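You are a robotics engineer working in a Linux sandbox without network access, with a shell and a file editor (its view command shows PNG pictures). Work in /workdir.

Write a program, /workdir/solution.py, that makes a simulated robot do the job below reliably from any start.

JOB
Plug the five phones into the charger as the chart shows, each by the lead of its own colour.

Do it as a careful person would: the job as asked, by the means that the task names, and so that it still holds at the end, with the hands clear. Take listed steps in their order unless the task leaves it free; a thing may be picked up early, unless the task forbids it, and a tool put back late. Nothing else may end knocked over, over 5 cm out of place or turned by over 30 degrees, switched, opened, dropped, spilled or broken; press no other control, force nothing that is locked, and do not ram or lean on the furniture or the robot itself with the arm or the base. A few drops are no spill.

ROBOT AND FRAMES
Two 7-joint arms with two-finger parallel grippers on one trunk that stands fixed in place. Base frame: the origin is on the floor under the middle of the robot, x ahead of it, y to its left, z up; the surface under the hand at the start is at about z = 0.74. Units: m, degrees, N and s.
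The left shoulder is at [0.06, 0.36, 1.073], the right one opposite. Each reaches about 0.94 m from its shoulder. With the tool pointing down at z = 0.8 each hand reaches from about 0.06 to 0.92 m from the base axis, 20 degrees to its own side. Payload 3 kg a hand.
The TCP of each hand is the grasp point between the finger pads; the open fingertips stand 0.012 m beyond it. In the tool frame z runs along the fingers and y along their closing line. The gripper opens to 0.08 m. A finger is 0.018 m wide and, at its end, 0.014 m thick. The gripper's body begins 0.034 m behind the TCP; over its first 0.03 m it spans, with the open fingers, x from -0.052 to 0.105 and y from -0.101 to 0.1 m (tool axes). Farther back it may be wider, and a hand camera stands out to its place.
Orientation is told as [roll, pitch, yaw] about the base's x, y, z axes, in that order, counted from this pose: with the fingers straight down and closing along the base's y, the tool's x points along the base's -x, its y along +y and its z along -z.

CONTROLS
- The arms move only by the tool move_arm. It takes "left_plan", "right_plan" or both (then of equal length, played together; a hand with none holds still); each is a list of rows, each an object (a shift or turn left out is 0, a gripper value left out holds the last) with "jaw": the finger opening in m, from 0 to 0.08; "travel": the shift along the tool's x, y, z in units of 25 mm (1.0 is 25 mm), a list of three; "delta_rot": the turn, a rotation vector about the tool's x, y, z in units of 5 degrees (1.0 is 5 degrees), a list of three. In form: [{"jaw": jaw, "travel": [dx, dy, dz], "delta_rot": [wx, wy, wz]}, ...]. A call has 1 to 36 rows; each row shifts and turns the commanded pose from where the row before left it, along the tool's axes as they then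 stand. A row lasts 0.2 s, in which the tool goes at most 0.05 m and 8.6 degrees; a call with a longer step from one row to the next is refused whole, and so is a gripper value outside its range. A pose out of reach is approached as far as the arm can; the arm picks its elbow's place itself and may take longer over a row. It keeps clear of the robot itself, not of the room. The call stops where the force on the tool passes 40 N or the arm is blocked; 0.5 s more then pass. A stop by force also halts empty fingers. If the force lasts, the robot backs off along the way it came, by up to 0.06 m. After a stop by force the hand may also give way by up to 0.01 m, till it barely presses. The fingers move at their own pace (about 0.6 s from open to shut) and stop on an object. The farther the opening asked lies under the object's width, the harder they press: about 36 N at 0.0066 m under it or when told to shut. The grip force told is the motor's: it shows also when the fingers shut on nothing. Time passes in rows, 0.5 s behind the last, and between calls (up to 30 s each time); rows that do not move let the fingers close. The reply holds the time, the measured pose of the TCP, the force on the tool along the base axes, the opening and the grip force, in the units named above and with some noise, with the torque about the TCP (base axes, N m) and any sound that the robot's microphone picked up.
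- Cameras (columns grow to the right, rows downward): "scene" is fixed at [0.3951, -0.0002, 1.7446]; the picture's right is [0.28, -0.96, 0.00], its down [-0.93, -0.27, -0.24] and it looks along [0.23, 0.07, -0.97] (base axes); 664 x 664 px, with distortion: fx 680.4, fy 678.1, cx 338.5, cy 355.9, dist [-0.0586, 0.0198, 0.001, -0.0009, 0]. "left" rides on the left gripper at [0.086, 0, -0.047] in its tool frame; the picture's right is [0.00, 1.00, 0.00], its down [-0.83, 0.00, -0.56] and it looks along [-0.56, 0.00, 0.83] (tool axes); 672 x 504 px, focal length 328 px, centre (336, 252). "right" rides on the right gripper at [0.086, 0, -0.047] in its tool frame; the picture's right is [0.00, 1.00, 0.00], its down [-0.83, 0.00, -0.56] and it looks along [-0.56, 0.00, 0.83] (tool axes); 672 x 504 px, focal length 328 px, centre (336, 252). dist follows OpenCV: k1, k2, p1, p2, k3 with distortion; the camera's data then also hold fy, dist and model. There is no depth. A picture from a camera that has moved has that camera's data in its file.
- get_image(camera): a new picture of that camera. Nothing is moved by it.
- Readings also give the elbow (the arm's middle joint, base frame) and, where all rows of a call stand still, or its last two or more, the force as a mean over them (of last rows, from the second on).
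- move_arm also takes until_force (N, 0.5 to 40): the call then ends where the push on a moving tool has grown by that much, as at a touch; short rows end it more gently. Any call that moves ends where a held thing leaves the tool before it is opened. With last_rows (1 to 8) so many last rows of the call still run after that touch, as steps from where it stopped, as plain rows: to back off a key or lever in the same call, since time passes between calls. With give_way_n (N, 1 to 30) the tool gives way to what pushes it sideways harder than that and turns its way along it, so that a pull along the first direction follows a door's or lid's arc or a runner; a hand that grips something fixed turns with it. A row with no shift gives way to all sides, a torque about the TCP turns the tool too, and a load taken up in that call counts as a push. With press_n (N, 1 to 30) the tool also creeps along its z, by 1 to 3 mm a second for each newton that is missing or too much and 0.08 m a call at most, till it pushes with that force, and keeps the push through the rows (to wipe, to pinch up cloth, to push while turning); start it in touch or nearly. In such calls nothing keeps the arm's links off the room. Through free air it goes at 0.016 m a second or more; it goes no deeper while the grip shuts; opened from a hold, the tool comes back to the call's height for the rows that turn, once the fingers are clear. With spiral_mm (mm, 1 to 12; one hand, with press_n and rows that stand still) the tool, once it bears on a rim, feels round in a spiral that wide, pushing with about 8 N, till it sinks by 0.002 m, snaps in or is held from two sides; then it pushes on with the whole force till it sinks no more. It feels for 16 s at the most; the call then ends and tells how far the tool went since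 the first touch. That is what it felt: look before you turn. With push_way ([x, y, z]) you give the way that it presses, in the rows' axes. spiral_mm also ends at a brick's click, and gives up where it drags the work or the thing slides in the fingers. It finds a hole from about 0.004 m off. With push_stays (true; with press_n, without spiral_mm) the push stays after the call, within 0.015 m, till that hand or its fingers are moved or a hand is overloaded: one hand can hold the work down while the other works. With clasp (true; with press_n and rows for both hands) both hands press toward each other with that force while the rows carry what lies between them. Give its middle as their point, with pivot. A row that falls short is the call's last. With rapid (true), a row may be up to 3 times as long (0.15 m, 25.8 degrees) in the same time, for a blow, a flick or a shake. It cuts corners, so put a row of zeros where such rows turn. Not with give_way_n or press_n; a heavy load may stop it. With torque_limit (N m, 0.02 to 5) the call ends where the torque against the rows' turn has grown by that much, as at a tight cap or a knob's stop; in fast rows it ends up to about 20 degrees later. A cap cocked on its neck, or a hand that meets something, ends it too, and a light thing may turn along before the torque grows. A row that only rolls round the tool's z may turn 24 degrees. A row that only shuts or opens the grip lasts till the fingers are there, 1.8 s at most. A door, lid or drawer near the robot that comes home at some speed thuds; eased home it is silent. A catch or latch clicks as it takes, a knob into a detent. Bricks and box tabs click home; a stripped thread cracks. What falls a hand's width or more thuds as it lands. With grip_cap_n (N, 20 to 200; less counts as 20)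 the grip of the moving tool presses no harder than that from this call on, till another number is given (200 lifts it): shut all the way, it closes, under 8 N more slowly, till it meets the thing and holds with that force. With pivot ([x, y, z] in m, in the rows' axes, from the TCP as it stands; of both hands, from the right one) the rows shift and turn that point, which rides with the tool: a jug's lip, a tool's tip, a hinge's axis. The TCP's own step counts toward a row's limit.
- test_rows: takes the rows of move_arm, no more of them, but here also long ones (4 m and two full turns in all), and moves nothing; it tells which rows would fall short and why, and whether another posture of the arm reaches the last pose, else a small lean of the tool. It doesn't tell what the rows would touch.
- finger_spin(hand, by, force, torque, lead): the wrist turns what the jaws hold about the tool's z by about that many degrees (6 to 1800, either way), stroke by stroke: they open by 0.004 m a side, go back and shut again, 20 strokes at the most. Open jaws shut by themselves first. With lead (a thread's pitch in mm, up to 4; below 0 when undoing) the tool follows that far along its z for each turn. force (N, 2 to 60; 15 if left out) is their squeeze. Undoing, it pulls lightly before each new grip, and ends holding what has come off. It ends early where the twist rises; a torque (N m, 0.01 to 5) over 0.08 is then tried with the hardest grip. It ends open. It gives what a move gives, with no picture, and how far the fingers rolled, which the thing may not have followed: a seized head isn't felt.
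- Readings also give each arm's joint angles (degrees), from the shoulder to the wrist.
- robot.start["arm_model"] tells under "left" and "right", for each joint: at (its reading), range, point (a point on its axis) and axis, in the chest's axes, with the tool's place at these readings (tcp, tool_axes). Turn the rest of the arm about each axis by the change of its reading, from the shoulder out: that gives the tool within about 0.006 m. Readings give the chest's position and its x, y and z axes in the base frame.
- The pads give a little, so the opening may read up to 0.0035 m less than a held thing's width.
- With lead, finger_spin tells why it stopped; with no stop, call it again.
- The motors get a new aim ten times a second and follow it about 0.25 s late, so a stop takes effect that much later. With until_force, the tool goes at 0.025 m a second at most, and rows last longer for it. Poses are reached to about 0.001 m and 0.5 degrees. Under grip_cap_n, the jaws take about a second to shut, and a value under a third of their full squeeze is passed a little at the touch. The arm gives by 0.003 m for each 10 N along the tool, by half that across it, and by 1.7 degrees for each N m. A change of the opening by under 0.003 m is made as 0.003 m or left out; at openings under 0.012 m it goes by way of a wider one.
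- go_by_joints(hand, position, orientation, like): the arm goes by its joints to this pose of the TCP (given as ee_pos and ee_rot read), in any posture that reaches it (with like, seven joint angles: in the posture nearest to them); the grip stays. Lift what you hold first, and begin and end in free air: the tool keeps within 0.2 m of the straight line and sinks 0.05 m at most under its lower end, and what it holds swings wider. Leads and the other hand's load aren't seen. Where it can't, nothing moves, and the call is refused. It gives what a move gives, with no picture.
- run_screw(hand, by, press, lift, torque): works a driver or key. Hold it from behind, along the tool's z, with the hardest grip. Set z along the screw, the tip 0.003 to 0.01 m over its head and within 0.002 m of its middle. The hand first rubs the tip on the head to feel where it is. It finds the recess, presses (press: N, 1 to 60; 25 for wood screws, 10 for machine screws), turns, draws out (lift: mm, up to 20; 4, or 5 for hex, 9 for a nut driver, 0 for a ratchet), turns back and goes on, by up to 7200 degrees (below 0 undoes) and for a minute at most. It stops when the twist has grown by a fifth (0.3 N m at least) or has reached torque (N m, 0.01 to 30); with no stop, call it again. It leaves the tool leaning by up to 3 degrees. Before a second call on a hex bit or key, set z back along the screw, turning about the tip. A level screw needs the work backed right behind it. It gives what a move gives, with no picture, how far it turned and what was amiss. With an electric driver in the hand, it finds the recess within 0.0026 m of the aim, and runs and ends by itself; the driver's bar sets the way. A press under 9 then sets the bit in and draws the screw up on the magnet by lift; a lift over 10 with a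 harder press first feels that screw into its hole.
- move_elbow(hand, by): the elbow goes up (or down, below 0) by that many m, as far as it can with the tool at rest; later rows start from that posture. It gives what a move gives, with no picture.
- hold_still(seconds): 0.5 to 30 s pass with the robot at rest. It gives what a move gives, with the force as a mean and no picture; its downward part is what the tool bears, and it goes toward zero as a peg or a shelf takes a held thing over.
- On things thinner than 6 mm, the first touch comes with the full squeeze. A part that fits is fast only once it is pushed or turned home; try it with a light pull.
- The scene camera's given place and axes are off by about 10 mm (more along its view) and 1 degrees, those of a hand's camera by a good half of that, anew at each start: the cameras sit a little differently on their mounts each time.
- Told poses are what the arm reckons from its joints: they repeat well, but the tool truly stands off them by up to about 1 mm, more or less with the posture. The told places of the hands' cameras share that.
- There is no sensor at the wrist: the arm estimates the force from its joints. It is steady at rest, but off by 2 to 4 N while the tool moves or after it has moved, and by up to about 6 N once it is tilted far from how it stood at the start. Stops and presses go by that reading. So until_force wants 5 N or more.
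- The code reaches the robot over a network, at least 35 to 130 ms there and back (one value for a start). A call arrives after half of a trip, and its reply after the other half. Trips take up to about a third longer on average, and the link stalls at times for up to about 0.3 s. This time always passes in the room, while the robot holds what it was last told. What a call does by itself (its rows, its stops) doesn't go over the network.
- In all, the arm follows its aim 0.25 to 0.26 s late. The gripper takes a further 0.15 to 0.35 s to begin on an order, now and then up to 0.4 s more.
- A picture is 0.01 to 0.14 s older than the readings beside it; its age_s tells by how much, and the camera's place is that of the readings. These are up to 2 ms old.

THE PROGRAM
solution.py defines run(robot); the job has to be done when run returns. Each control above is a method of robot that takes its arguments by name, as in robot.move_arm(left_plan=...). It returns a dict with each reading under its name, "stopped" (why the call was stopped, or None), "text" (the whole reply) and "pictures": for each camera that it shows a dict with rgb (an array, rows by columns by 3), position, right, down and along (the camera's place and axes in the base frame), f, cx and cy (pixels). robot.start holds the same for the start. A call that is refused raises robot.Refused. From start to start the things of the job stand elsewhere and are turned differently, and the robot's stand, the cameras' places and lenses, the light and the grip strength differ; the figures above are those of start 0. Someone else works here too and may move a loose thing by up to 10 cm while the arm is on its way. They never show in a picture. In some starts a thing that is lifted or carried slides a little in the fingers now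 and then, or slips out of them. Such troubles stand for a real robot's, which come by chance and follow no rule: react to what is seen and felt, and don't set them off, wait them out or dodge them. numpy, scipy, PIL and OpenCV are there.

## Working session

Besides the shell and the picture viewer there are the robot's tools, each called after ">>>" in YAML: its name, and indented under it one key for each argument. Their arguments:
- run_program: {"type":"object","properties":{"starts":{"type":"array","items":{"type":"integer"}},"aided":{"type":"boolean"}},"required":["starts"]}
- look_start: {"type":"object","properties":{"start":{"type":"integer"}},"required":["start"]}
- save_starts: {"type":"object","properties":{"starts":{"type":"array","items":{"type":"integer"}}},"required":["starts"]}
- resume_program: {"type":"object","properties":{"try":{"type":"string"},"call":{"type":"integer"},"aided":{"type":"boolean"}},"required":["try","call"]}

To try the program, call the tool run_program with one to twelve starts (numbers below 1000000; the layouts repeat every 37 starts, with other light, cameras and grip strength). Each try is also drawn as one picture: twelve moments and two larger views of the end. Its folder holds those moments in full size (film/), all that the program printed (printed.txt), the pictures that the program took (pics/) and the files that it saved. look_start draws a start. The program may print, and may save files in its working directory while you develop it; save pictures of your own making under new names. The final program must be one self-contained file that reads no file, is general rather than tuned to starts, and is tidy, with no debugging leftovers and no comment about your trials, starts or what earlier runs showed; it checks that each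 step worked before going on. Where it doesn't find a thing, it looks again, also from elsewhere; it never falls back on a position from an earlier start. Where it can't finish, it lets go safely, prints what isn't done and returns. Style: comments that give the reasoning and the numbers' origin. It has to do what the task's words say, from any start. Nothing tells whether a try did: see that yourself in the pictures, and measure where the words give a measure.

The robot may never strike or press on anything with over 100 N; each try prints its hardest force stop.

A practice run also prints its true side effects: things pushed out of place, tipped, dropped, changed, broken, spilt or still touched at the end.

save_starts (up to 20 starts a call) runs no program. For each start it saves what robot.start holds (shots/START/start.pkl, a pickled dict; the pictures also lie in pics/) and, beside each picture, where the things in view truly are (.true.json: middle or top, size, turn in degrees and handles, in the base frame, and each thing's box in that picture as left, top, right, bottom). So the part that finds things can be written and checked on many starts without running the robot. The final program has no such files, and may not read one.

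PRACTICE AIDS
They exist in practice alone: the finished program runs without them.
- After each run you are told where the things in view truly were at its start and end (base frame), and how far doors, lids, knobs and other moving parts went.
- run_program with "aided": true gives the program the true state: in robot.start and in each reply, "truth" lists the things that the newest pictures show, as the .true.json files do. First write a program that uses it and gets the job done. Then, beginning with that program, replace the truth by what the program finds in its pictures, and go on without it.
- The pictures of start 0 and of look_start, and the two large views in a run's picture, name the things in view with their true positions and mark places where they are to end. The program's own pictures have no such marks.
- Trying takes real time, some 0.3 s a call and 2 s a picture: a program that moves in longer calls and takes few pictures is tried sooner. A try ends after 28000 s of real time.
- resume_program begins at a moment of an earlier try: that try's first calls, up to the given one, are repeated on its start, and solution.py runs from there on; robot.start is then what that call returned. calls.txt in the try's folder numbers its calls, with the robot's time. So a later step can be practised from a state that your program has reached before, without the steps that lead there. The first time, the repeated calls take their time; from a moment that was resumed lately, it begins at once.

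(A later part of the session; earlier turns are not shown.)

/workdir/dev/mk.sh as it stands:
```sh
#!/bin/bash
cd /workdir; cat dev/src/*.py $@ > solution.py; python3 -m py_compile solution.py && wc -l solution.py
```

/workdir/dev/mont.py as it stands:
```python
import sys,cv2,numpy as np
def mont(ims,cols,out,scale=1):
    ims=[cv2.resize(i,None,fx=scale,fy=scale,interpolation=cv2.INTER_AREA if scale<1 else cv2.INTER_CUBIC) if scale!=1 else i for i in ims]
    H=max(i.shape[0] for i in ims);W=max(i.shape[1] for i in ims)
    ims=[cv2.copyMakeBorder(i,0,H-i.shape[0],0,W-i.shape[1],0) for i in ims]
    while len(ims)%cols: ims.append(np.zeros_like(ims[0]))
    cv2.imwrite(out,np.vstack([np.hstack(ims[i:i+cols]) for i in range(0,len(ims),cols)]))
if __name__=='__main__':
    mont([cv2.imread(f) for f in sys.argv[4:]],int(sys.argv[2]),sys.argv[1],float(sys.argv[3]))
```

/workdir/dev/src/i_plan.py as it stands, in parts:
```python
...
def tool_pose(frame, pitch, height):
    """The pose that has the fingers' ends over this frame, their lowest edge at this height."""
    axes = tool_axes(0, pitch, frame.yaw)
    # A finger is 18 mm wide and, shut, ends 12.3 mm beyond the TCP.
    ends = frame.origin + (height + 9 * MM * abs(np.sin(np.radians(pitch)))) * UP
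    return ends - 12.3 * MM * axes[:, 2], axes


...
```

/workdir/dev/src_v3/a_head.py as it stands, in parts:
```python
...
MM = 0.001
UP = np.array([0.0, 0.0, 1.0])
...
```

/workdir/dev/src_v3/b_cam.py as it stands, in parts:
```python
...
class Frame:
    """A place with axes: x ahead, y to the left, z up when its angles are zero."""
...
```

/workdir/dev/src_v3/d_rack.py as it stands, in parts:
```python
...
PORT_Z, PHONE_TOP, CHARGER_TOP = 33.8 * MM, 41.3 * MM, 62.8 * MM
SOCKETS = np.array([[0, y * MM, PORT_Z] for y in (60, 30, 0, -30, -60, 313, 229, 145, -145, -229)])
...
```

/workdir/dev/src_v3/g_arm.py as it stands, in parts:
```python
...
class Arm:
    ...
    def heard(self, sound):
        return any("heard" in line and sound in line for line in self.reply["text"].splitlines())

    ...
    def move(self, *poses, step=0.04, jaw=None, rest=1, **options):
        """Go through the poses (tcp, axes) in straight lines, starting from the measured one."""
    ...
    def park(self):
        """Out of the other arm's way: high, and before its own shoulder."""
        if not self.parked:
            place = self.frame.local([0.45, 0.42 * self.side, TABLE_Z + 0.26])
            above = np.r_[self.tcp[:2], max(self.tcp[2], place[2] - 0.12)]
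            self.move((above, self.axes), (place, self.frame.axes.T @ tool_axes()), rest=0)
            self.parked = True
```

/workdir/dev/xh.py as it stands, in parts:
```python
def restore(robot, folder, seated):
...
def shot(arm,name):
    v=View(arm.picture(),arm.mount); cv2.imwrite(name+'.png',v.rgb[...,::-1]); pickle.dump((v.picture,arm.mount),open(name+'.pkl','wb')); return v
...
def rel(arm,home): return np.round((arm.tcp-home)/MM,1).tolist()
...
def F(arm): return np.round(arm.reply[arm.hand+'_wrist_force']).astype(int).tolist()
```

```bash
cd /workdir; cat dev/src/b_cam.py dev/src/c_pads.py dev/src/g_arm.py dev/src/h_setup.py
```

```text
# ---------------------------------------------------------------- geometry and pictures

def tool_axes(roll=0.0, pitch=0.0, yaw=0.0):
    """The tool's axes (columns) for angles as the robot tells them."""
    turn = Rotation.from_euler("xyz", [roll, pitch, yaw], degrees=True).as_matrix()
    return turn @ np.diag([-1.0, 1.0, -1.0])


def unit(v):
    return v / np.maximum(np.linalg.norm(v, axis=-1, keepdims=True), 1e-12)


def wrap(angle):
    return (angle + 180.0) % 360.0 - 180.0


def bearing(v):
    return np.degrees(np.arctan2(v[1], v[0]))


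def grid(*axes):
    """All combinations of the given values, as an array of shape (n1, n2, ..., len(axes))."""
    return np.stack(np.meshgrid(*axes, indexing="ij"), axis=-1)


def lookup(image, uv, outside=0.0):
    """The image's values at the pixel places uv (any shape, last axis column and row)."""
    flat = np.asarray(uv, np.float32).reshape(-1, 2)
    count = len(flat)
    # OpenCV's maps may not be over 32767 long, so the points are folded into rows.
    flat = np.pad(flat, ((0, -count % 256), (0, 0))).reshape(-1, 256, 2)
    values = cv2.remap(image, flat, None, cv2.INTER_LINEAR,
                       borderMode=cv2.BORDER_CONSTANT, borderValue=(outside,) * 4)
    tail = image.shape[2:]
    return values.reshape((-1,) + tail)[:count].reshape(np.shape(uv)[:-1] + tail)


def blur(image, sigma):
    return cv2.GaussianBlur(image, (0, 0), sigma)


class Frame:
    """A place with axes: x ahead, y to the left, z up when its angles are zero."""

    def __init__(self, origin, yaw=0.0, pitch=0.0, roll=0.0):
        self.origin = np.array(origin, float)
        self.yaw, self.pitch, self.roll = yaw, pitch, roll
        self.axes = Rotation.from_euler("xyz", [roll, pitch, yaw], degrees=True).as_matrix()

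    def world(self, local):
        return self.origin + np.asarray(local, float) @ self.axes.T

    def local(self, world):
        return (np.asarray(world, float) - self.origin) @ self.axes


class View:
    """A hand camera's picture and place. mount is the camera's shift (m) and turn (rad)
    from its told place, in its own axes."""

    def __init__(self, picture, mount):
        self.picture = picture
        told = np.column_stack([picture["right"], picture["down"], picture["along"]])
        self.position = picture["position"] + told @ mount[:3]
        self.axes = told @ Rotation.from_rotvec(mount[3:]).as_matrix()
        self.focal = picture["f"]
        self.centre = np.array([picture["cx"], picture["cy"]])
        self.rgb = picture["rgb"]

    def grey(self):
        return self.rgb.astype(np.float32).mean(axis=2)

    def project(self, points):
        local = (points - self.position) @ self.axes
        return self.centre + self.focal * local[..., :2] / np.maximum(local[..., 2:], MM)

    def sees(self, points, margin=4):
        uv = self.project(points)
        size = np.array(self.rgb.shape[1::-1])
        return np.all((uv >= margin) & (uv < size - margin), axis=-1)

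    def on_level(self, uv, z):
        """Where the lines of sight through the pixels uv meet the level z."""
        flat = (np.asarray(uv, float) - self.centre) / self.focal
        rays = flat @ self.axes[:, :2].T + self.axes[:, 2]
        return self.position + rays * (z - self.position[2]) / np.minimum(rays[..., 2:], -1e-3)


def in_tool_frame(picture):
    """The same picture, with the camera's told place given in the tool's axes."""
    tcp, axes = picture["tcp"], picture["tool_axes"]
    turned = {key: picture[key] @ axes for key in ("right", "down", "along")}
    return dict(picture, position=(picture["position"] - tcp) @ axes, **turned)


def summit(values):
    """The place of the highest value along the last axis, refined by a parabola."""
    k = np.clip(values.argmax(axis=-1), 1, values.shape[-1] - 2)[..., None]
    before, top, after = (np.take_along_axis(values, k + i, -1)[..., 0] for i in (-1, 0, 1))
    bend = np.maximum(2 * top - before - after, 1e-9)
    return k[..., 0] + np.clip((after - before) / (2 * bend), -1, 1)


# ---------------------------------------------------------------- finger pads

# The dark side of a pad that faces the camera, in tool axes: it lies half a finger's
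# width from the TCP, is PAD_THICK across, and runs from PAD_END back to PAD_ROOT.
PAD_SIDE, PAD_THICK, PAD_END, PAD_ROOT = 10.6 * MM, 8.05 * MM, 8.75 * MM, -5 * MM


def pad_edges(gap):
    """Points on the pads' dark outline, and the way from dark to pale at each."""
    points, outward = [], []
    for side in (-1, 1):
        for z in np.linspace(PAD_ROOT, PAD_END - 1.5 * MM, 10):
            points.append([PAD_SIDE, side * (gap / 2 + PAD_THICK), z])
            outward.append([0, side, 0])
        for y in np.linspace(2 * MM, PAD_THICK - MM, 10):
            points.append([PAD_SIDE, side * (gap / 2 + y), PAD_END])
            outward.append([0, 0, 1])
    return np.array(points), np.array(outward, float)


def find_pads(pictures):
    """Find the pads in pictures with different openings, taken against the pale table.

    Returns a first mount (its shift only) and the edges seen, or None."""
    pictures = [in_tool_frame(picture) for picture in pictures]
    # The camera may sit 10 mm beside its told place, and three times that along its view.
    shifts = grid(*[np.arange(-n, n + 1) * s * MM for n, s in ((14, 1), (14, 1), (22, 1.5))])
    shifts = shifts.reshape(-1, 3)
    score = np.zeros(len(shifts))
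    for picture in pictures:
        view = View(picture, np.zeros(6))
        light = np.log(blur(view.grey(), 1.5) + 10)
        points, outward = pad_edges(picture["gap"])
        moved = points - (shifts @ view.axes.T)[:, None]
        step = (lookup(light, view.project(moved + MM * outward), np.nan)
                - lookup(light, view.project(moved - MM * outward), np.nan))
        score += np.clip(np.nan_to_num(step), -0.6, 0.6).mean(axis=1) / len(pictures)
    # A pad is under half as bright as what borders it: a true fit scores nearly 0.6.
    if score.max() < 0.4:
        return None
    mount = np.r_[shifts[score > score.max() - 0.01].mean(axis=0), np.zeros(3)]
    edges = []
    offsets = np.arange(-8, 8.1, 0.5)
    for picture in pictures:
        view = View(picture, mount)
        points, outward = pad_edges(picture["gap"])
        uv = view.project(points)
        along = unit(view.project(points + MM * np.cross(outward, [1, 0, 0])) - uv)
        normal = along[:, ::-1] * [1, -1]
        normal *= np.sign(np.sum(normal * (view.project(points + MM * outward) - uv), 1))[:, None]
        profile = lookup(blur(view.grey(), 0.8), uv[:, None] + offsets[:, None] * normal[:, None])
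        found = offsets[0] + 0.5 * summit(np.gradient(profile, axis=1))
        edges.append((picture, points, uv + found[:, None] * normal, normal))
    return mount, edges


def pad_errors(edges, mount):
    """How far (px) the edges seen lie from where this mount puts them."""
    return np.concatenate([np.sum((View(picture, mount).project(points) - uv) * normal, axis=1)
                           for picture, points, uv, normal in edges])


# ---------------------------------------------------------------- the arms

OPEN = 0.08
WRIST_LENGTH = 0.207   # from the TCP back to the wrist's last bend
WRIST_REACH = 0.797    # farthest that point gets from the shoulder with the elbow still bent


class Arm:
    """One arm. Its poses are given in self.frame: at first the base frame, later the
    rack's frame as this arm and its camera reckon it."""

    def __init__(self, robot, hand):
        self.robot, self.hand, self.side = robot, hand, SIDE[hand]
        self.reply = start = robot.start
        self.shoulder = start["chest position"] + np.dot(start["arm_model"][hand]["point"][0],
                                                         start["chest axes"])
        self.last_joint = start["arm_model"][hand]["range"][-1]
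        self.frame = Frame([0, 0, 0])
        self.mount = np.zeros(6)
        self.pad_edges = None
        self.parked = False

    @property
    def tcp(self):
        return self.frame.local(self.reply[self.hand + "_ee_pos"])

    @property
    def axes(self):
        return self.frame.axes.T @ tool_axes(*self.reply[self.hand + "_ee_rot"])

    @property
    def gap(self):
        return self.reply[self.hand + "_finger_gap"]

    def heard(self, sound):
        return any("heard" in line and sound in line for line in self.reply["text"].splitlines())

    def spare_reach(self, tcp, axes):
        """How much farther than this pose the arm could stretch."""
        wrist = self.frame.world(tcp - WRIST_LENGTH * axes[:, 2])
        return WRIST_REACH - np.linalg.norm(wrist - self.shoulder)

    def can_turn(self, place, yaw):
        """Whether the last joint, which makes up for the arm's own bearing, allows this yaw."""
        joint = bearing(self.frame.world(place) - self.shoulder) - self.frame.yaw - yaw
        return self.last_joint[0] + 15 < joint < self.last_joint[1] - 15

    def play(self, rows, **options):
        """Play rows; returns why the arm stopped early, or None."""
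        self.parked = False
        for first in range(0, len(rows), 36):
            plan = {self.hand + "_plan": rows[first:first + 36]}
            self.reply = self.robot.move_arm(**plan, **options)
            if self.reply["stopped"]:
                break
        return self.reply["stopped"]

    def move(self, *poses, step=0.04, jaw=None, rest=1, **options):
        """Go through the poses (tcp, axes) in straight lines, starting from the measured one."""
        tcp, axes = self.tcp, self.axes
        rows = []
        for goal, goal_axes in poses:
            turn = Rotation.from_matrix(axes.T @ goal_axes).as_rotvec(degrees=True)
            count = int(max(np.linalg.norm(goal - tcp) / step, np.linalg.norm(turn) / 7.5)) + 1
            for i in range(count):
                now = axes @ Rotation.from_rotvec(turn * i / count, degrees=True).as_matrix()
                rows.append({"travel": ((goal - tcp) @ now / count / 0.025).tolist(),
                             "delta_rot": (turn / count / 5).tolist()})
            tcp, axes = goal, goal_axes
        if jaw is not None:
            rows[0]["jaw"] = float(jaw)
        return self.play(rows + [{}] * rest, **options)

    def shift(self, by, **options):
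        return self.move((self.tcp + by, self.axes), **options)

    def place(self, tcp, axes, **options):
        """Move to a pose, and correct what the arm falls short of it by over 0.5 mm."""
        for _ in range(3):
            stopped = self.move((tcp, axes), **options)
            if stopped or np.linalg.norm(self.tcp - tcp) < 0.5 * MM:
                break
        return stopped

    def grip(self, opening):
        self.play([{"jaw": float(opening)}, {}, {}])

    def picture(self):
        picture = self.robot.get_image(camera=self.hand)["pictures"][self.hand]
        turned = {key: picture[key] @ self.frame.axes for key in ("right", "down", "along")}
        return dict(picture, position=self.frame.local(picture["position"]), **turned,
                    tcp=self.tcp, tool_axes=self.axes, gap=self.gap)

    def look_from(self, tcp, axes, jaw=None):
        """Take a picture from this pose, drawn toward the shoulder as far as the reach asks."""
        tcp = np.array(tcp, float)
        while self.spare_reach(tcp, axes) < 0.01:
            tcp += 0.005 * unit((self.frame.local(self.shoulder) - tcp) * [1, 1, 0])
        self.move((tcp, axes), jaw=jaw, rest=2)
        return View(self.picture(), self.mount)

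    def park(self):
        """Out of the other arm's way: high, and before its own shoulder."""
        if not self.parked:
            place = self.frame.local([0.45, 0.42 * self.side, TABLE_Z + 0.26])
            above = np.r_[self.tcp[:2], max(self.tcp[2], place[2] - 0.12)]
            self.move((above, self.axes), (place, self.frame.axes.T @ tool_axes()), rest=0)
            self.parked = True

# ---------------------------------------------------------------- getting to know the place

class Unfinished(Exception):
    """The job cannot be carried on; the message says why."""


def calibrate_on_pads(arm):
    """A first mount for the camera, from the pads seen shut and open against the table."""
    for x, y in ((0.46, 0.20), (0.49, 0.10), (0.46, 0.30), (0.52, 0.25)):
        arm.move((np.array([x, y * arm.side, TABLE_Z + 0.16]), tool_axes(pitch=22)), jaw=0.0, rest=3)
        shut = arm.picture()
        arm.grip(OPEN)
        found = find_pads([shut, arm.picture()])
        if found:
            arm.mount, arm.pad_edges = found
            return
    raise Unfinished(f"the {arm.hand} camera does not show the finger pads")


def locate_rack(arms):
    """Calibrate both cameras roughly and find the rack, from other poses if need be."""
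    for x, y, z in ((0.58, 0.10, 0.25), (0.52, 0.16, 0.31), (0.64, 0.16, 0.31)):
        views = []
        for arm in arms:
            if arm.pad_edges is None:
                calibrate_on_pads(arm)
            views.append(arm.look_from([x, y * arm.side, TABLE_Z + z], tool_axes(pitch=-10)))
            arm.park()
        rack = find_rack(views)
        if rack:
            return rack
    raise Unfinished("the charger and the phones were not found")


def calibrate_on_rack(arm, rack):
    """Fit mount and rack to near views of the sockets, so that what this arm's camera
    and joints get wrong cancels out when it aims at one."""
    # Places of the TCP in the rack's frame (y toward the arm's own side), and its pitch.
    first = [(-0.10, 0.10, 0.134, -10), (-0.05, 0.23, 0.084, -10), (-0.05, 0.13, 0.084, -10),
             (-0.05, 0.02, 0.084, -10), (-0.10, 0.04, 0.084, -20)]
    more = [(-0.07, 0.06, 0.094, -15), (-0.04, 0.09, 0.104, 0), (-0.07, 0.18, 0.094, -15)]
    pictures = []
    for places in (first, more):
        for x, y, z, pitch in places:
            view = arm.look_from(rack.world([x, y * arm.side, z]), tool_axes(0, pitch, rack.yaw))
            pictures.append(view.picture)
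        mount, fitted, agreeing = fit_rack(pictures, arm.pad_edges, arm.mount, rack)
        # Ten unknowns; twelve sightings give twenty-four numbers for them.
        if agreeing >= 12:
            arm.mount, arm.frame = mount, fitted
            return
    raise Unfinished(f"the {arm.hand} camera does not show the sockets")


def learn_sockets(arms):
    """The socket that each plug (colour, kind) belongs in."""
    for x, y, z, pitch in ((-0.02, 0.05, 0.30, -15), (-0.06, 0.10, 0.34, -22), (-0.04, 0.0, 0.25, -25)):
        views = []
        for arm in arms:
            views.append(arm.look_from([x, y * arm.side + 0.02, z], tool_axes(pitch=pitch)))
            arm.park()
        phones = read_phones(views)
        charts = [chart for chart in map(read_chart, views) if chart]
        if phones and charts and charts[0] == charts[-1]:
            return {(colour, "large" if socket < 5 else "small"): socket
                    for socket, colour in enumerate(charts[0] + phones)}
    raise Unfinished("the chart or the phones' colours could not be read")
```

```bash
cd /workdir; cat dev/src/d_rack.py | head -60; cat dev/t14.py dev/t15.py dev/xh.py dev/lg.py
```

```text
# ---------------------------------------------------------------- the rack

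# The rack's frame: origin on the table under port 3, x into the rack, y to the left.
# Sockets 0 to 4 are the charger's ports 1 to 5, sockets 5 to 9 the phones from the left.
PORT_Z, PHONE_TOP, CHARGER_TOP = 33.8 * MM, 41.3 * MM, 62.8 * MM
SOCKETS = np.array([[0, y * MM, PORT_Z] for y in (60, 30, 0, -30, -60, 313, 229, 145, -145, -229)])
CHARGER_HALF = 88 * MM
RACK_RIGHT, RACK_LEFT = -270 * MM, 354 * MM


def find_rack(views):
    """The rack's place within a few millimetres, from the pale labels on the five dark
    screens and the dark charger between them. None if that pattern is not in view."""
    cell = 2 * MM
    xs, ys = np.arange(0.45, 1.1, cell), np.arange(-0.75, 0.75, cell)
    x, y = np.moveaxis(grid(np.arange(0, 0.1, cell), np.arange(RACK_RIGHT, RACK_LEFT, cell)), -1, 0)
    aside = np.abs(y[..., None] - SOCKETS[5:, 1]).min(axis=-1)
    # A label is 44 by 32 mm and begins 20 mm from the phone's port.
    label = (aside < 0.020) & (abs(x - 0.036) < 0.014)
    screen = (aside < 0.026) & ((abs(x - 0.072) < 0.016) | (abs(x - 0.013) < 0.004))
    dark = screen | ((abs(y) < 0.05) & (abs(x - 0.08) < 0.015))
    pattern = (label / label.sum() - dark / dark.sum()).astype(np.float32)
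    best = (0.0, None)
    for yaw in np.arange(-15, 15.1, 1.0):
        turned = Frame([0, 0, TABLE_Z + PHONE_TOP], yaw)
        points = turned.world(grid(xs, ys, [0.0])[:, :, 0])
        total, count = 0.0, 0
        for view in views:
            light = np.log(view.grey() + 10)
            light = np.clip(light - np.median(light), -0.8, 0.2) + 0.3
            total = total + lookup(light, view.project(points))
            count = count + view.sees(points)
        mean = (total / np.maximum(count, 1)).astype(np.float32)
        _, score, _, (col, row) = cv2.minMaxLoc(cv2.matchTemplate(mean, pattern, cv2.TM_CCORR))
        if score > best[0]:
            origin = turned.world([xs[row], ys[col] - RACK_RIGHT, -PHONE_TOP])
            best = (score, Frame(origin, yaw))
    # The whole pattern scores about 0.8; shifted by one phone it scores under 0.5.
    return best[1] if best[0] > 0.5 else None


def find_socket(view, rack, socket, reach):
    """The pixel of a socket's middle, looked for within reach of its expected place."""
    cell = 0.2 * MM
    on_charger = socket < 5
    # Every socket is a dark opening with a pale rim 0.7 mm wide.
    half = np.array([2.95, 6.7] if on_charger else [2.0, 4.8]) * MM
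    nz, ny = np.ceil((half + 1.8 * MM) / cell).astype(int)
    cells = np.abs(grid(np.arange(-nz, nz + 1), np.arange(-ny, ny + 1))) * cell
    outside = (cells - half).max(axis=-1)
    rim = (outside > 0) & (outside < 0.7 * MM)
    dark = (outside < -0.2 * MM) & (outside > -1.2 * MM)
    if on_charger:
        dark |= (outside > 0.9 * MM) & (outside < 1.8 * MM)
    pattern = (rim / rim.sum() - dark / dark.sum()).astype(np.float32)
    more = int(reach / cell)
    zs, ys = (np.arange(-n - more, n + more + 1) * cell for n in (nz, ny))
    points = rack.world(SOCKETS[socket] + grid(zs, ys, [0.0])[:, :, 0, ::-1])
    uv = view.project(points)
from lib import *
import lib; lib.log=lib.snap=lambda *a:None
import time
class Rb: start=pickle.load(open('/workdir/shots/0/start.pkl','rb'))
def fake(d,k):
    d='/workdir/runs/'+d; views=survey_views(d,k); st=pickle.load(open(d+'/state.pkl','rb'))
    arms=[Arm(Rb,h) for h in SIDE]
    for a,v in zip(arms,views): a.frame=Frame(*st['frames'][a.hand]); a.look_from=lambda *x,v=v:v
    job=Job(arms,st['sockets']); job.seated=set(eval(''.join([l for l in open(d+'/log.txt') if l.startswith('== survey')][k].split()[3:-2])))
    job.survey(); return job
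if __name__=='__main__':
  for a in sys.argv[1:]:
    d,k=a.split(':'); t=time.time(); job=fake(d,int(k)); t1=time.time(); m=job.choose(); t2=time.time()
    if m is None: print(a,None); continue
    plug,g,due,ex=m
    s=job.sockets[plug.colour,plug.kind]
    goal=free_spot(job.arms,job.table,plug,g,s,job.mates[s],job.seated,ex)
    print(a,plug.colour,plug.kind,plug.frame.origin[:2],due,g.arm.hand,g.frame.origin[:2],round(g.frame.yaw),g.pitch,g.height,g.width,round(g.cost,2),goal and (goal.origin[:2],goal.yaw),'%.1f %.1f %.1f'%(t1-t,t2-t1,time.time()-t2))
from t14 import *
def draw(job,name,extra=()):
    M=job.table; pal=np.array([[0,0,255],[0,220,255],[0,200,0],[255,80,0],[255,255,255]])
    im=np.clip(sum((M.cords[c]+M.bodies[c])[...,None]*pal[i]*0.4 for i,c in enumerate(COLOURS))+M.seen[...,None]*40,0,255).astype(np.uint8)[::-1,::-1].copy()
    px=lambda p:(int(im.shape[1]-(p[1]-M.low[1])/MM),int(im.shape[0]-(p[0]-M.low[0])/MM))
    for key,p in job.plugs.items():
        for f in M.follow_cord(p): cv2.circle(im,px(f.origin),1,(255,0,255),-1)
        G=job.grasps(p,M,job.arms)
        for g,col in ((G.on_cord(),(255,255,0)),(G.on_body(),(0,128,255))):
            if g:
                for s in(-1,1): cv2.polylines(im,[np.int32([px(q) for q in g.frame.world([[x,s*y,0] for x,y in((-.009,g.opening/2),(.009,g.opening/2),(.009,g.opening/2+.014),(-.009,g.opening/2+.014))])])],True,col,1)
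    cv2.putText(im,name[4:],(130,290),0,0.6,(255,255,255),1)
    return im[:300,100:760]
if __name__=='__main__':
    ims=[]
    for a in sys.argv[1:]:
        d,k=a.split(':'); ims.append(draw(fake(d,int(k)),a))
    mont(ims,2,'/workdir/v/a.png',1.1)

def restore(robot, folder, seated):
    st=pickle.load(open('/workdir/runs/%s/state.pkl'%folder,'rb'))
    arms=[Arm(robot,h) for h in SIDE] if 'arm_model' in robot.start else None
    if arms is None:
        s0=pickle.load(open('/workdir/shots/0/start.pkl','rb'))
        for k in ('arm_model','chest position','chest axes'): robot.start.setdefault(k,s0[k])
        arms=[Arm(robot,h) for h in SIDE]
    r=robot.hold_still(seconds=0.5)
    for a in arms:
        a.mount=st['mounts'][a.hand]; a.frame=Frame(*st['frames'][a.hand]); a.reply=r
    job=Job(arms,st['sockets']); job.seated=set(seated)
    return job
def shot(arm,name):
    v=View(arm.picture(),arm.mount); cv2.imwrite(name+'.png',v.rgb[...,::-1]); pickle.dump((v.picture,arm.mount),open(name+'.pkl','wb')); return v
def tru(arm,name):
    r=arm.robot.get_image(camera='scene')
    r2=arm.robot.get_image(camera=arm.hand)
    for t in r2.get('truth',[])+r.get('truth',[]):
        if t['name']==name: return {k:v for k,v in t.items() if k not in('name','box','size')}
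def force(arm):
    arm.reply=arm.robot.hold_still(seconds=0.6); return np.array(arm.reply[arm.hand+'_wrist_force'])
def pick(job,key,height=None):
    job.survey(); plug=job.plugs[key]; socket=job.sockets[key]
    g=job.grasps(plug,job.table,job.arms).on_body(socket); arm=g.arm
    plug,table=job.look_closely(arm,plug,g.frame)
    g=job.grasps(plug,table,[arm]).on_body(socket)
    if height: g=g._replace(height=height)
    print('take',job.take(g),g.pitch,g.height,arm.gap)
    held=(plug.frame.origin + SHAPES[plug.kind].height / 2 * UP - arm.tcp) @ arm.axes * [1, 0, 1]
    job.lift(plug,g)
    return arm,plug,g,held
def rel(arm,home): return np.round((arm.tcp-home)/MM,1).tolist()
def shove(arm,home,extra=14):
    x=arm.tcp[0]
    st=arm.move((np.r_[home[0]+extra*MM,arm.tcp[1:]],arm.axes),step=0.002,until_force=28,rest=0)
    print(' shove',rel(arm,home),np.round(arm.reply[arm.hand+'_wrist_force']),arm.heard('snap'),arm.heard('pop'),(st or '')[:60]); return arm.heard('snap')
def F(arm): return np.round(arm.reply[arm.hand+'_wrist_force']).astype(int).tolist()
import sys,re
# compact log: one line per move; -q leaves out plain successes
def nums(l): return [float(x) for x in re.findall(r'-?\d+\.?\d*(?:e-?\d+)?',l)]
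def lines(d):
    out=[];cur=''
    for l in open(d+'/log.txt'):
        l=l.strip(); w=l.split(); n=nums(l)
        if l.startswith('== survey'): out.append(cur); cur='#%s '%w[2]
        elif w[0] in('red','green','blue','white','yellow'): cur+='%s%s %d,%d,%d %s%s%s '%(w[0][0],w[1][0].upper(),n[0]*1e3,n[1]*1e3,n[2],'L' if 'left' in l else 'R','' if 'True' in l else ' WAIT',' cord' if n[3]<0.005 else '')
        elif w[0]=='near':
            if n[3]<0.8: cur+='near%s%.2f '%(w[1][0],n[3])
        elif w[0]=='grasp': cur+='%s%s p%d%s%s%s '%('D' if 'True' in l else 'MOVE','' if n[5]>0.005 else 'cord@%d,%d'%(n[0]*1e3,n[1]*1e3),n[3],' high' if n[4]>3 else '',' t%d'%n[2] if abs(n[2])>1 and n[5]>0.005 else '',' c%.1f'%n[6] if n[6]>0.1 else '')
        elif w[0]=='down':
            if 'TOUCH' in l: cur+='TOUCH%.1f '%n[2]
        elif w[0]=='gap':
            if not(0.0115<n[0]<0.0125 or 0.0155<n[0]<0.0166): cur+='gap%.1f '%(n[0]*1e3)
        elif w[0]=='pushed': cur+=('' if n[0]==0==n[1]==n[2] else '(%g,%g,%g)'%(n[0],n[1],n[2]))+('OK%.0f '%n[3] if 'True' in l else 'no%.0f '%n[3])
        elif w[0]=='put': cur+='->%d,%d,%d '%(n[0]*1e3,n[1]*1e3,n[2])
        elif w[0]=='caught': cur+='caught%.0f '%n[0]
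        else: cur+='['+l+'] '
    return [x for x in out+[cur] if x]
if __name__=='__main__':
    for d in sys.argv[1:]:
        if d.startswith('-'): continue
        L=lines(d)
        if '-q' in sys.argv: L=[re.sub(r'^#\d+ (\w\w) \S+ [LR] D p-?\d+ (high |t-?\d+ |c\S+ )*OK\d+ $',r'\1',x) for x in L]
        print(d[5:]+': '+' | '.join(x.strip() for x in L))
```

```bash
cd /workdir; python3 dev/lg.py runs/023_start17 runs/023_start20 runs/023_start23; python3 dev/mont.py v/a.png 3 0.6 $(for i in 00 01 02 03 04 05 06 07 08 09 10 11; do echo runs/023_start23/map$i.png; done)
```

```text
023_start17: #0 wS -126,-230,-14 R D p-10 OK6 | #1 bS -122,-97,24 R D p-10 OK7 | #2 gS -50,162,17 L D p-10 OK7 | #3 rL -176,231,-37 L WAIT MOVE p-10 high ->-183,390,7 | #4 yS -22,271,-23 L D p-10 OK7 | #5 bL -116,-29,16 R WAIT MOVE p-10 ->-133,9,25 | #6 wL -84,-121,27 R D p-10 high OK9 | #7 bL -127,12,43 R D p-10 high OK9 | #8 gL -32,101,17 R cord MOVEcord@-57,94 p-10 c0.5 gap1.5 ->-85,62,18 | #9 gL -56,68,12 R D p-10 OK9 | #10 rS -158,287,-31 L cord MOVEcord@-231,330 p0 c1.1 gap2.3 ->-240,384,-32 | #11 rS -186,324,-46 L D p-10 high c0.1 no1 (0,0,2)no1 (8,0,1.3)no2 (16,0,2.3)no2 (0,0,-2.5)no1 (0,1.5,0)no1 (0,-1.5,0)no1 (-8,0,-4.5)OK7 | #12 rL -111,408,90 L D p-18 high c0.3 no5 (0,0,2)no5 (8,0,1.3)OK9 | #13 | #14 | #15
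023_start20: #0 rS -187,283,33 L D p-10 OK6 | #1 wS -24,-221,-4 R D p-10 OK7 | #2 wL -18,-157,-7 R WAIT nearl0.77 MOVE p-18 ->-63,-71,25 | #3 rL -128,227,-26 L WAIT MOVE p-10 ->-143,261,-17 | #4 yS -112,181,-9 L D p-10 OK7 | #5 bS -94,-110,20 R D p-10 high c0.2 OK12 | #6 gL -76,15,-17 L D p-10 OK10 | #7 yL -111,111,4 L WAIT MOVE p-10 high c0.3 ->-173,169,25 | #8 gS -52,77,-39 L D p-10 OK7 | #9 yL -132,150,28 R D p-10 high c0.6 no7 (0,0,2)OK10 | #10 rL -133,248,-29 L D p-10 high OK11 | #11 bL -122,-68,16 R D p-10 OK10 | #12 | #13 | #14
023_start23: #0 rS -113,317,-24 L D p-10 OK8 | #1 yS -158,172,7 L D p-10 OK7 | #2 wS -62,-249,23 R D p-10 OK6 | #3 bS -52,-26,10 R D p-10 OK7 | #4 yL -142,108,-29 R WAIT MOVE p-10 ->-233,81,-25 | #5 gS -68,134,36 R D p-18 OK7 | #6 wL -85,-188,14 R D p-10 OK9 | #7 bL -64,38,9 R D p-10 high c0.6 OK9 | #8 yL -205,65,-71 L D p-10 high OK9 | #9 gL -19,78,73 R cord MOVEcord@-165,-23 p0 c2.2 gap2.3 ->-165,-23,-73 | #10 gL -18,78,67 R cord MOVEcord@-86,-29 p-25 c1.4 gap0.0 | #11 gL -17,78,68 R cord MOVEcord@-168,-19 p0 c2.2 gap2.1 ->-168,-19,-67 | #12 rL -140,259,-23 R D p-10 OK10 | #13 gL -17,78,66 R cord MOVEcord@-172,-13 p0 c2.2 gap2.1 ->-172,-13,-73 | #14 gL -17,77,63 R cord MOVEcord@-80,-18 p0 c2.0 gap2.5 ->-127,-19,24 | #15 gL -30,38,43 R cord MOVEcord@-91,-13 p0 c0.9 gap2.3 ->-159,-35,30 | #16 gL -78,-25,17 R cord MOVE p-10 high c0.3 ->-103,-89,-11 | #17 gL -105,-91,-16 R [spread 0.0212] MOVE p-10 high c1.8 ->-113,-31,10 | #18 gL -107,-34,14 R cord MOVE p-10 high c0.1 ->-133,-11,24 | #19 | #20 | #21
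```

View /workdir/v/a.png

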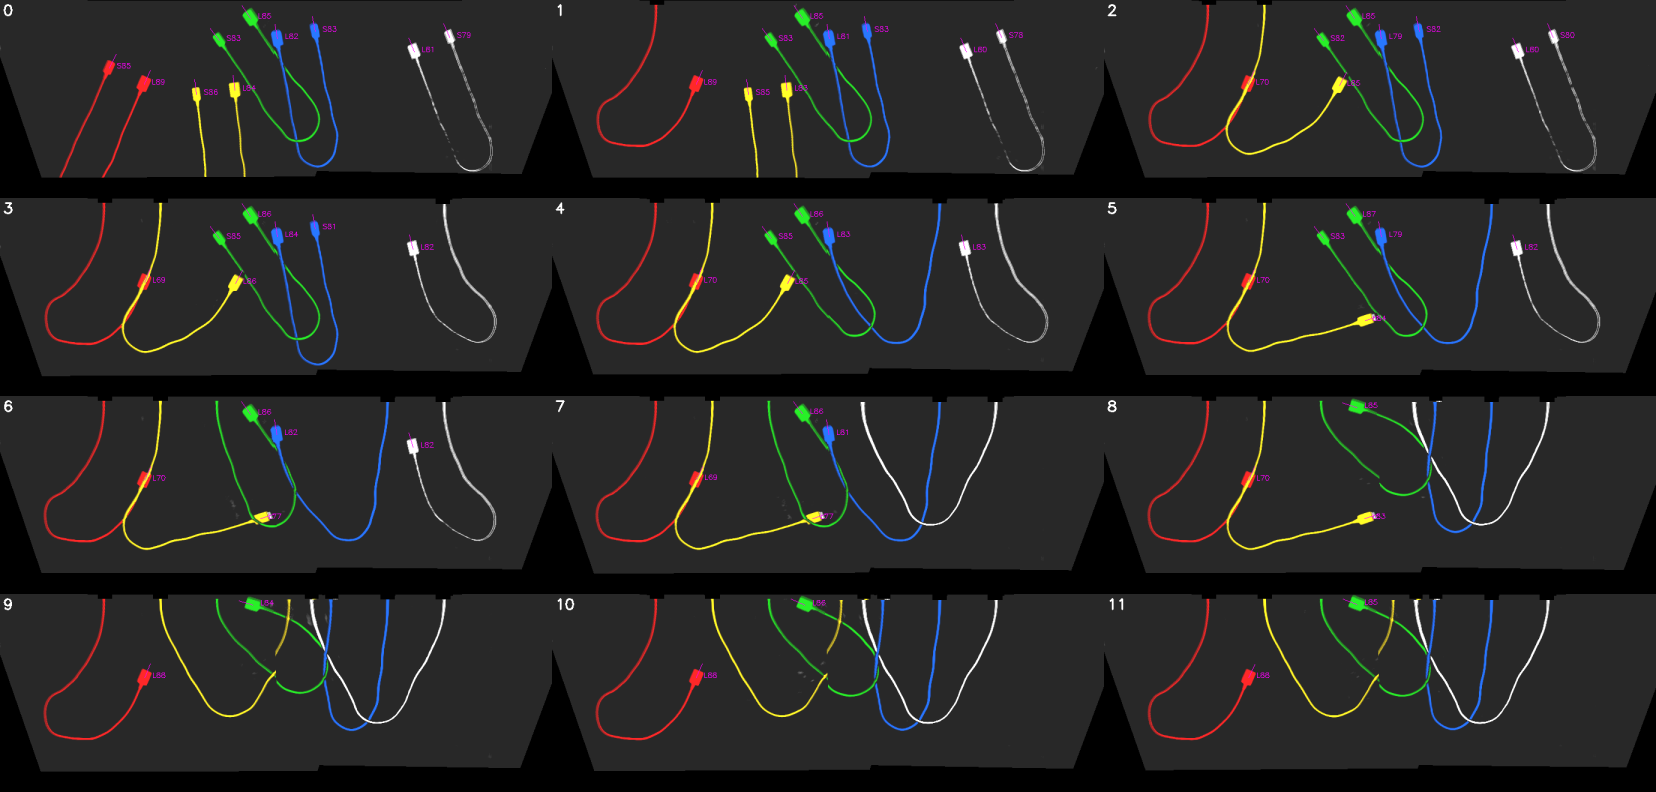

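```bash
cd /workdir; ls runs/023_start23 | grep -v '^map'; ls runs/023_start23/pics | tail -4; tail -3 runs/023_start23/calls.txt | cut -c1-200; tail -3 runs/023_start31/calls.txt | cut -c1-200; cat runs/023_start31/printed.txt | head; cat dev/x20.py; python3 dev/lg.py runs/023_start31
```

```text
calls.txt
film
film.png
log.txt
pics
printed.txt
solution.py
state.pkl
467_left.json
467_left.png
469_right.json
469_right.png
418 769.4 s get_image
419 773.4 s move_arm
420 775.2 s move_arm
331 581.6 s get_image
332 584.9 s move_arm
333 587.2 s move_arm
All five phones are plugged in as the chart shows.
moves 14 {2: 2, 3: 2, 7: 3}
def run(robot):
    job=restore(robot,'020_start18',[0,1,2,3,5,6,7,8,9])
    job.arms[0].parked=False
    arm,plug,g,held=pick(job,('blue','large'))
    arm.play([{},{}]); shot(arm,'h0')
    shape=SHAPES['large']; socket=4
    axes=tool_axes(0,g.pitch,0)
    touch=SOCKETS[socket]-[shape.length/2+shape.tongue,0,0]-axes@held
    arm.move((np.array([touch[0]-0.013,touch[1],touch[2]+0.015]),axes),step=0.02)
    arm.place(touch+[-0.013,-0.003,0],axes,step=0.005)
    shot(arm,'h1'); print(tru(arm,'blue large plug'), arm.frame.world(arm.tcp+axes@held))
    edge=held+np.array([12,0,-4.5])*MM@axes
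    for th in (0,8,16,24):
        ax=tool_axes(0,g.pitch-th,0)
        t=SOCKETS[socket]+np.array([-9,0,-4.5])*MM-ax@edge
        arm.place(t+[-0.004,-0.0007,0],ax,step=0.002)
        shot(arm,'p%d'%th)
        arm.move((t+[0.025,-0.0007,0],ax),step=0.002,rest=0,until_force=27)
        print(th,rel(arm,t),F(arm),arm.reply[arm.hand+'_ft_torque'],arm.heard('snap'))
        shot(arm,'q%d'%th)
        if arm.heard('snap'): break
        arm.move((np.r_[t[0]-0.006,arm.tcp[1:]],ax),step=0.003)
023_start31: #0 rS -37,326,-17 L D p-10 OK7 | #1 yS -92,177,3 L D p-10 OK7 | #2 wS -55,-226,15 R D p-10 OK6 | #3 wL -71,-164,13 R WAIT MOVE p-10 ->-93,-180,7 | #4 bS -113,-78,6 R D p-10 OK7 | #5 gL -45,-13,4 R D p-10 OK10 | #6 bL -123,-16,25 R D p-10 OK10 | #7 wL -89,-180,6 R D p-10 high OK10 | #8 gS -48,51,-3 L WAIT cord MOVEcord@-141,72 p0 c1.1 gap2.5 ->-177,101,-19 | #9 gS -59,78,-4 L WAIT MOVE p-18 c0.2 ->-65,172,25 | #10 yL -88,113,-9 L WAIT MOVE p-10 ->-63,91,-12 | #11 gS -64,173,35 L D p-10 OK7 | #12 yL -60,89,-13 R [spread 0.0208] D p-10 high OK10 | #13 rL -56,264,-10 L cord D p-10 high OK10 | #14
```

```bash
cd /workdir; cat > dev/x21.py <<'E'
def rep(job,label):
    arm=job.arms[0]
    r=arm.robot.get_image(camera='scene')
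    T={t['name']:t for t in r.get('truth',[])}
    print(label,[(n[0],np.round(t.get('middle',t.get('top')),4).tolist(),t.get('turn'),t.get('tilt')) for n,t in T.items() if 'large plug' in n])
def run(robot):
    job=restore(robot,'023_start31',range(10))
    r=robot.get_image(camera='scene'); print([t for t in r['truth'] if 'large' in t['name']][:1])
    rep(job,'before')
    arm=job.arms[0]
    for s in range(5):
        tcp,axes=tool_pose(Frame([-0.043,SOCKETS[s,1],0]),-10,PORT_Z-5*MM)
        arm.move((tcp+0.05*UP,axes),jaw=0.009,rest=3)
        if s==0:
            shot(arm,'a%d'%s)
        st=arm.move((tcp,axes),step=0.003,until_force=8)
        st2=arm.move((tcp+[0.016,0,0],axes),step=0.001,until_force=15,rest=0)
        print(s,bool(st),bool(st2),rel(arm,tcp),F(arm),arm.heard('snap'),arm.heard('pop'))
        shot(arm,'b%d'%s)
        arm.move((tcp+[0.003,0,0],axes),(tcp+0.05*UP,axes),step=0.005)
    arm.park()
    rep(job,'after')
E
dev/mk.sh dev/z_dev.py dev/xh.py dev/x21.py
```

```text
1439 solution.py
```

>>> resume_program:
  try: "023_start31"
  call: 333
  aided: true

```text
start 31: the program crashed; ended at 588 s after 3 calls; force stops 0; side effects: none; picture: runs/024_start31/film.png
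truly, at the start (base frame, m): red charging lead middle [0.615, 0.278, 0.742]; red small plug middle [0.75, 0.27, 0.744], turned -107.0 degrees; red large plug middle [0.731, 0.208, 0.744], turned -107.0 degrees; yellow charging lead middle [0.565, 0.083, 0.742]; yellow small plug middle [0.695, 0.121, 0.744], turned -87.0 degrees; yellow large plug middle [0.698, 0.057, 0.744], turned -87.0 degrees; green charging lead middle [0.611, -0.024, 0.742]; green small plug middle [0.737, -0.005, 0.744], turned -85.0 degrees; green large plug middle [0.743, -0.068, 0.744], turned -85.0 degrees; blue charging lead middle [0.539, -0.117, 0.742]; blue small plug middle [0.673, -0.134, 0.744], turned -83.0 degrees; blue large plug middle [0.666, -0.07, 0.744], turned -83.0 degrees; white charging lead middle [0.595, -0.28, 0.742]; white small plug middle [0.731, -0.281, 0.744], turned -76.0 degrees; white large plug middle [0.716, -0.218, 0.744], turned -76.0 degrees; boxed battery middle [0.699, 0.46, 0.748], turned -90.0 degrees
truly, at the end (base frame, m): red charging lead middle [0.66, 0.131, 0.758]; red small plug middle [0.776, 0.257, 0.774], turned -90.0 degrees; red large plug middle [0.776, 0.004, 0.774], turned -91.0 degrees; yellow charging lead middle [0.657, 0.061, 0.756]; yellow small plug middle [0.776, 0.173, 0.774], turned -90.0 degrees; yellow large plug middle [0.776, -0.056, 0.774], turned -90.0 degrees; green charging lead middle [0.65, 0.049, 0.754]; green small plug middle [0.776, 0.089, 0.774], turned -90.0 degrees; green large plug middle [0.775, -0.025, 0.773], turned -95.0 degrees; blue charging lead middle [0.646, -0.163, 0.755]; blue small plug middle [0.776, -0.201, 0.774], turned -90.0 degrees; blue large plug middle [0.776, -0.116, 0.774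], turned -87.0 degrees; white charging lead middle [0.651, -0.193, 0.758]; white small plug middle [0.776, -0.285, 0.774], turned -90.0 degrees; white large plug middle [0.775, -0.088, 0.774], turned -78.0 degrees; phone body middle [0.577, -0.568, 0.748], turned -90.0 degrees
truly, parts that move: brown box right front ear turns from 90 (shut) to 0 (open) degrees: -0 at the start, -0 to -0 on the way, -0 at the end
[{'name': 'red large plug', 'centre': [0.776, 0.004, 0.774], 'size': [0.017, 0.009, 0.033], 'yaw': -91.0, 'tilt': 90, 'foot_top_z': [0.769, 0.779]}]
Traceback (most recent call last):
  File "solution.py", line 1426, in run
    rep(job,'before')
    ~~~^^^^^^^^^^^^^^
  File "solution.py", line 1422, in rep
    print(label,[(n[0],np.round(t.get('middle',t.get('top')),4).tolist(),t.get('turn'),t.get('tilt')) for n,t in T.items() if 'large plug' in n])
                       ~~~~~~~~^^^^^^^^^^^^^^^^^^^^^^^^^^^^^^^^
TypeError: unsupported operand type(s) for *: 'NoneType' and 'float'
```

```bash
cd /workdir; sed -i "s/np.round(t.get('middle',t.get('top')),4).tolist(),t.get('turn'),t.get('tilt'))/t['centre'],t['yaw'],t['tilt'])/; /print(\[t for t in r\['truth'\]/d" dev/x21.py; dev/mk.sh dev/z_dev.py dev/xh.py dev/x21.py
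```

```text
1438 solution.py
```

>>> resume_program:
  try: "023_start31"
  call: 333
  aided: true

```text
start 31: the program ran to its end; ended at 659 s after 30 calls; force stops 0; side effects: none; picture: runs/025_start31/film.png
truly, at the start (base frame, m): red charging lead middle [0.615, 0.278, 0.742]; red small plug middle [0.75, 0.27, 0.744], turned -107.0 degrees; red large plug middle [0.731, 0.208, 0.744], turned -107.0 degrees; yellow charging lead middle [0.565, 0.083, 0.742]; yellow small plug middle [0.695, 0.121, 0.744], turned -87.0 degrees; yellow large plug middle [0.698, 0.057, 0.744], turned -87.0 degrees; green charging lead middle [0.611, -0.024, 0.742]; green small plug middle [0.737, -0.005, 0.744], turned -85.0 degrees; green large plug middle [0.743, -0.068, 0.744], turned -85.0 degrees; blue charging lead middle [0.539, -0.117, 0.742]; blue small plug middle [0.673, -0.134, 0.744], turned -83.0 degrees; blue large plug middle [0.666, -0.07, 0.744], turned -83.0 degrees; white charging lead middle [0.595, -0.28, 0.742]; white small plug middle [0.731, -0.281, 0.744], turned -76.0 degrees; white large plug middle [0.716, -0.218, 0.744], turned -76.0 degrees; boxed battery middle [0.699, 0.46, 0.748], turned -90.0 degrees
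truly, at the end (base frame, m): red charging lead middle [0.661, 0.131, 0.758]; red small plug middle [0.776, 0.257, 0.774], turned -90.0 degrees; red large plug middle [0.776, 0.004, 0.774], turned -90.0 degrees; yellow charging lead middle [0.657, 0.061, 0.756]; yellow small plug middle [0.776, 0.173, 0.774], turned -90.0 degrees; yellow large plug middle [0.776, -0.056, 0.773], turned -90.0 degrees; green charging lead middle [0.65, 0.047, 0.754]; green small plug middle [0.776, 0.089, 0.774], turned -90.0 degrees; green large plug middle [0.776, -0.026, 0.773], turned -90.0 degrees; blue charging lead middle [0.647, -0.163, 0.754]; blue small plug middle [0.776, -0.201, 0.774], turned -90.0 degrees; blue large plug middle [0.776, -0.116, 0.774], turned -88.0 degrees; white charging lead middle [0.651, -0.193, 0.756]; white small plug middle [0.776, -0.285, 0.774], turned -90.0 degrees; white large plug middle [0.774, -0.088, 0.773], turned -80.0 degrees; phone body middle [0.577, -0.568, 0.748], turned -90.0 degrees
truly, parts that move: brown box right front ear turns from 90 (shut) to 0 (open) degrees: -0 at the start, -0 to -0 on the way, -0 at the end
before [('r', [0.776, 0.004, 0.774], -91.0, 90), ('y', [0.776, -0.056, 0.774], -90.0, 92), ('g', [0.775, -0.025, 0.773], -95.0, 96), ('b', [0.776, -0.116, 0.774], -87.0, 90), ('w', [0.775, -0.088, 0.774], -78.0, 90)]
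0 False True [11.0, -1.0, -0.3] [-2, 1, 1] False False
1 False True [11.3, -0.5, -2.8] [-2, 0, 2] False False
2 False True [11.1, -0.6, -1.4] [-5, 1, 1] False False
3 False True [9.7, -0.6, -0.1] [-4, 0, 2] False False
4 False False [1.2, 1.8, 0.1] [-1, 0, 2] False False
after [('r', [0.776, 0.004, 0.774], -90.0, 91), ('y', [0.776, -0.056, 0.773], -90.0, 93), ('g', [0.776, -0.026, 0.773], -90.0, 95), ('b', [0.776, -0.116, 0.774], -88.0, 90), ('w', [0.774, -0.088, 0.773], -80.0, 96)]
```

```bash
cd /workdir; python3 - <<'E'
import cv2,numpy as np
d='runs/025_start31/'
ims=[cv2.resize(cv2.imread(d+n+'.png')[130:400,190:490],None,fx=1.8,fy=1.8,interpolation=cv2.INTER_CUBIC) for n in('a0','b0','b1','b2','b3','b4')]
cv2.imwrite('v/a.png',np.vstack([np.hstack(ims[:3]),np.hstack(ims[3:])]))
E
```

```text
(no output)
```

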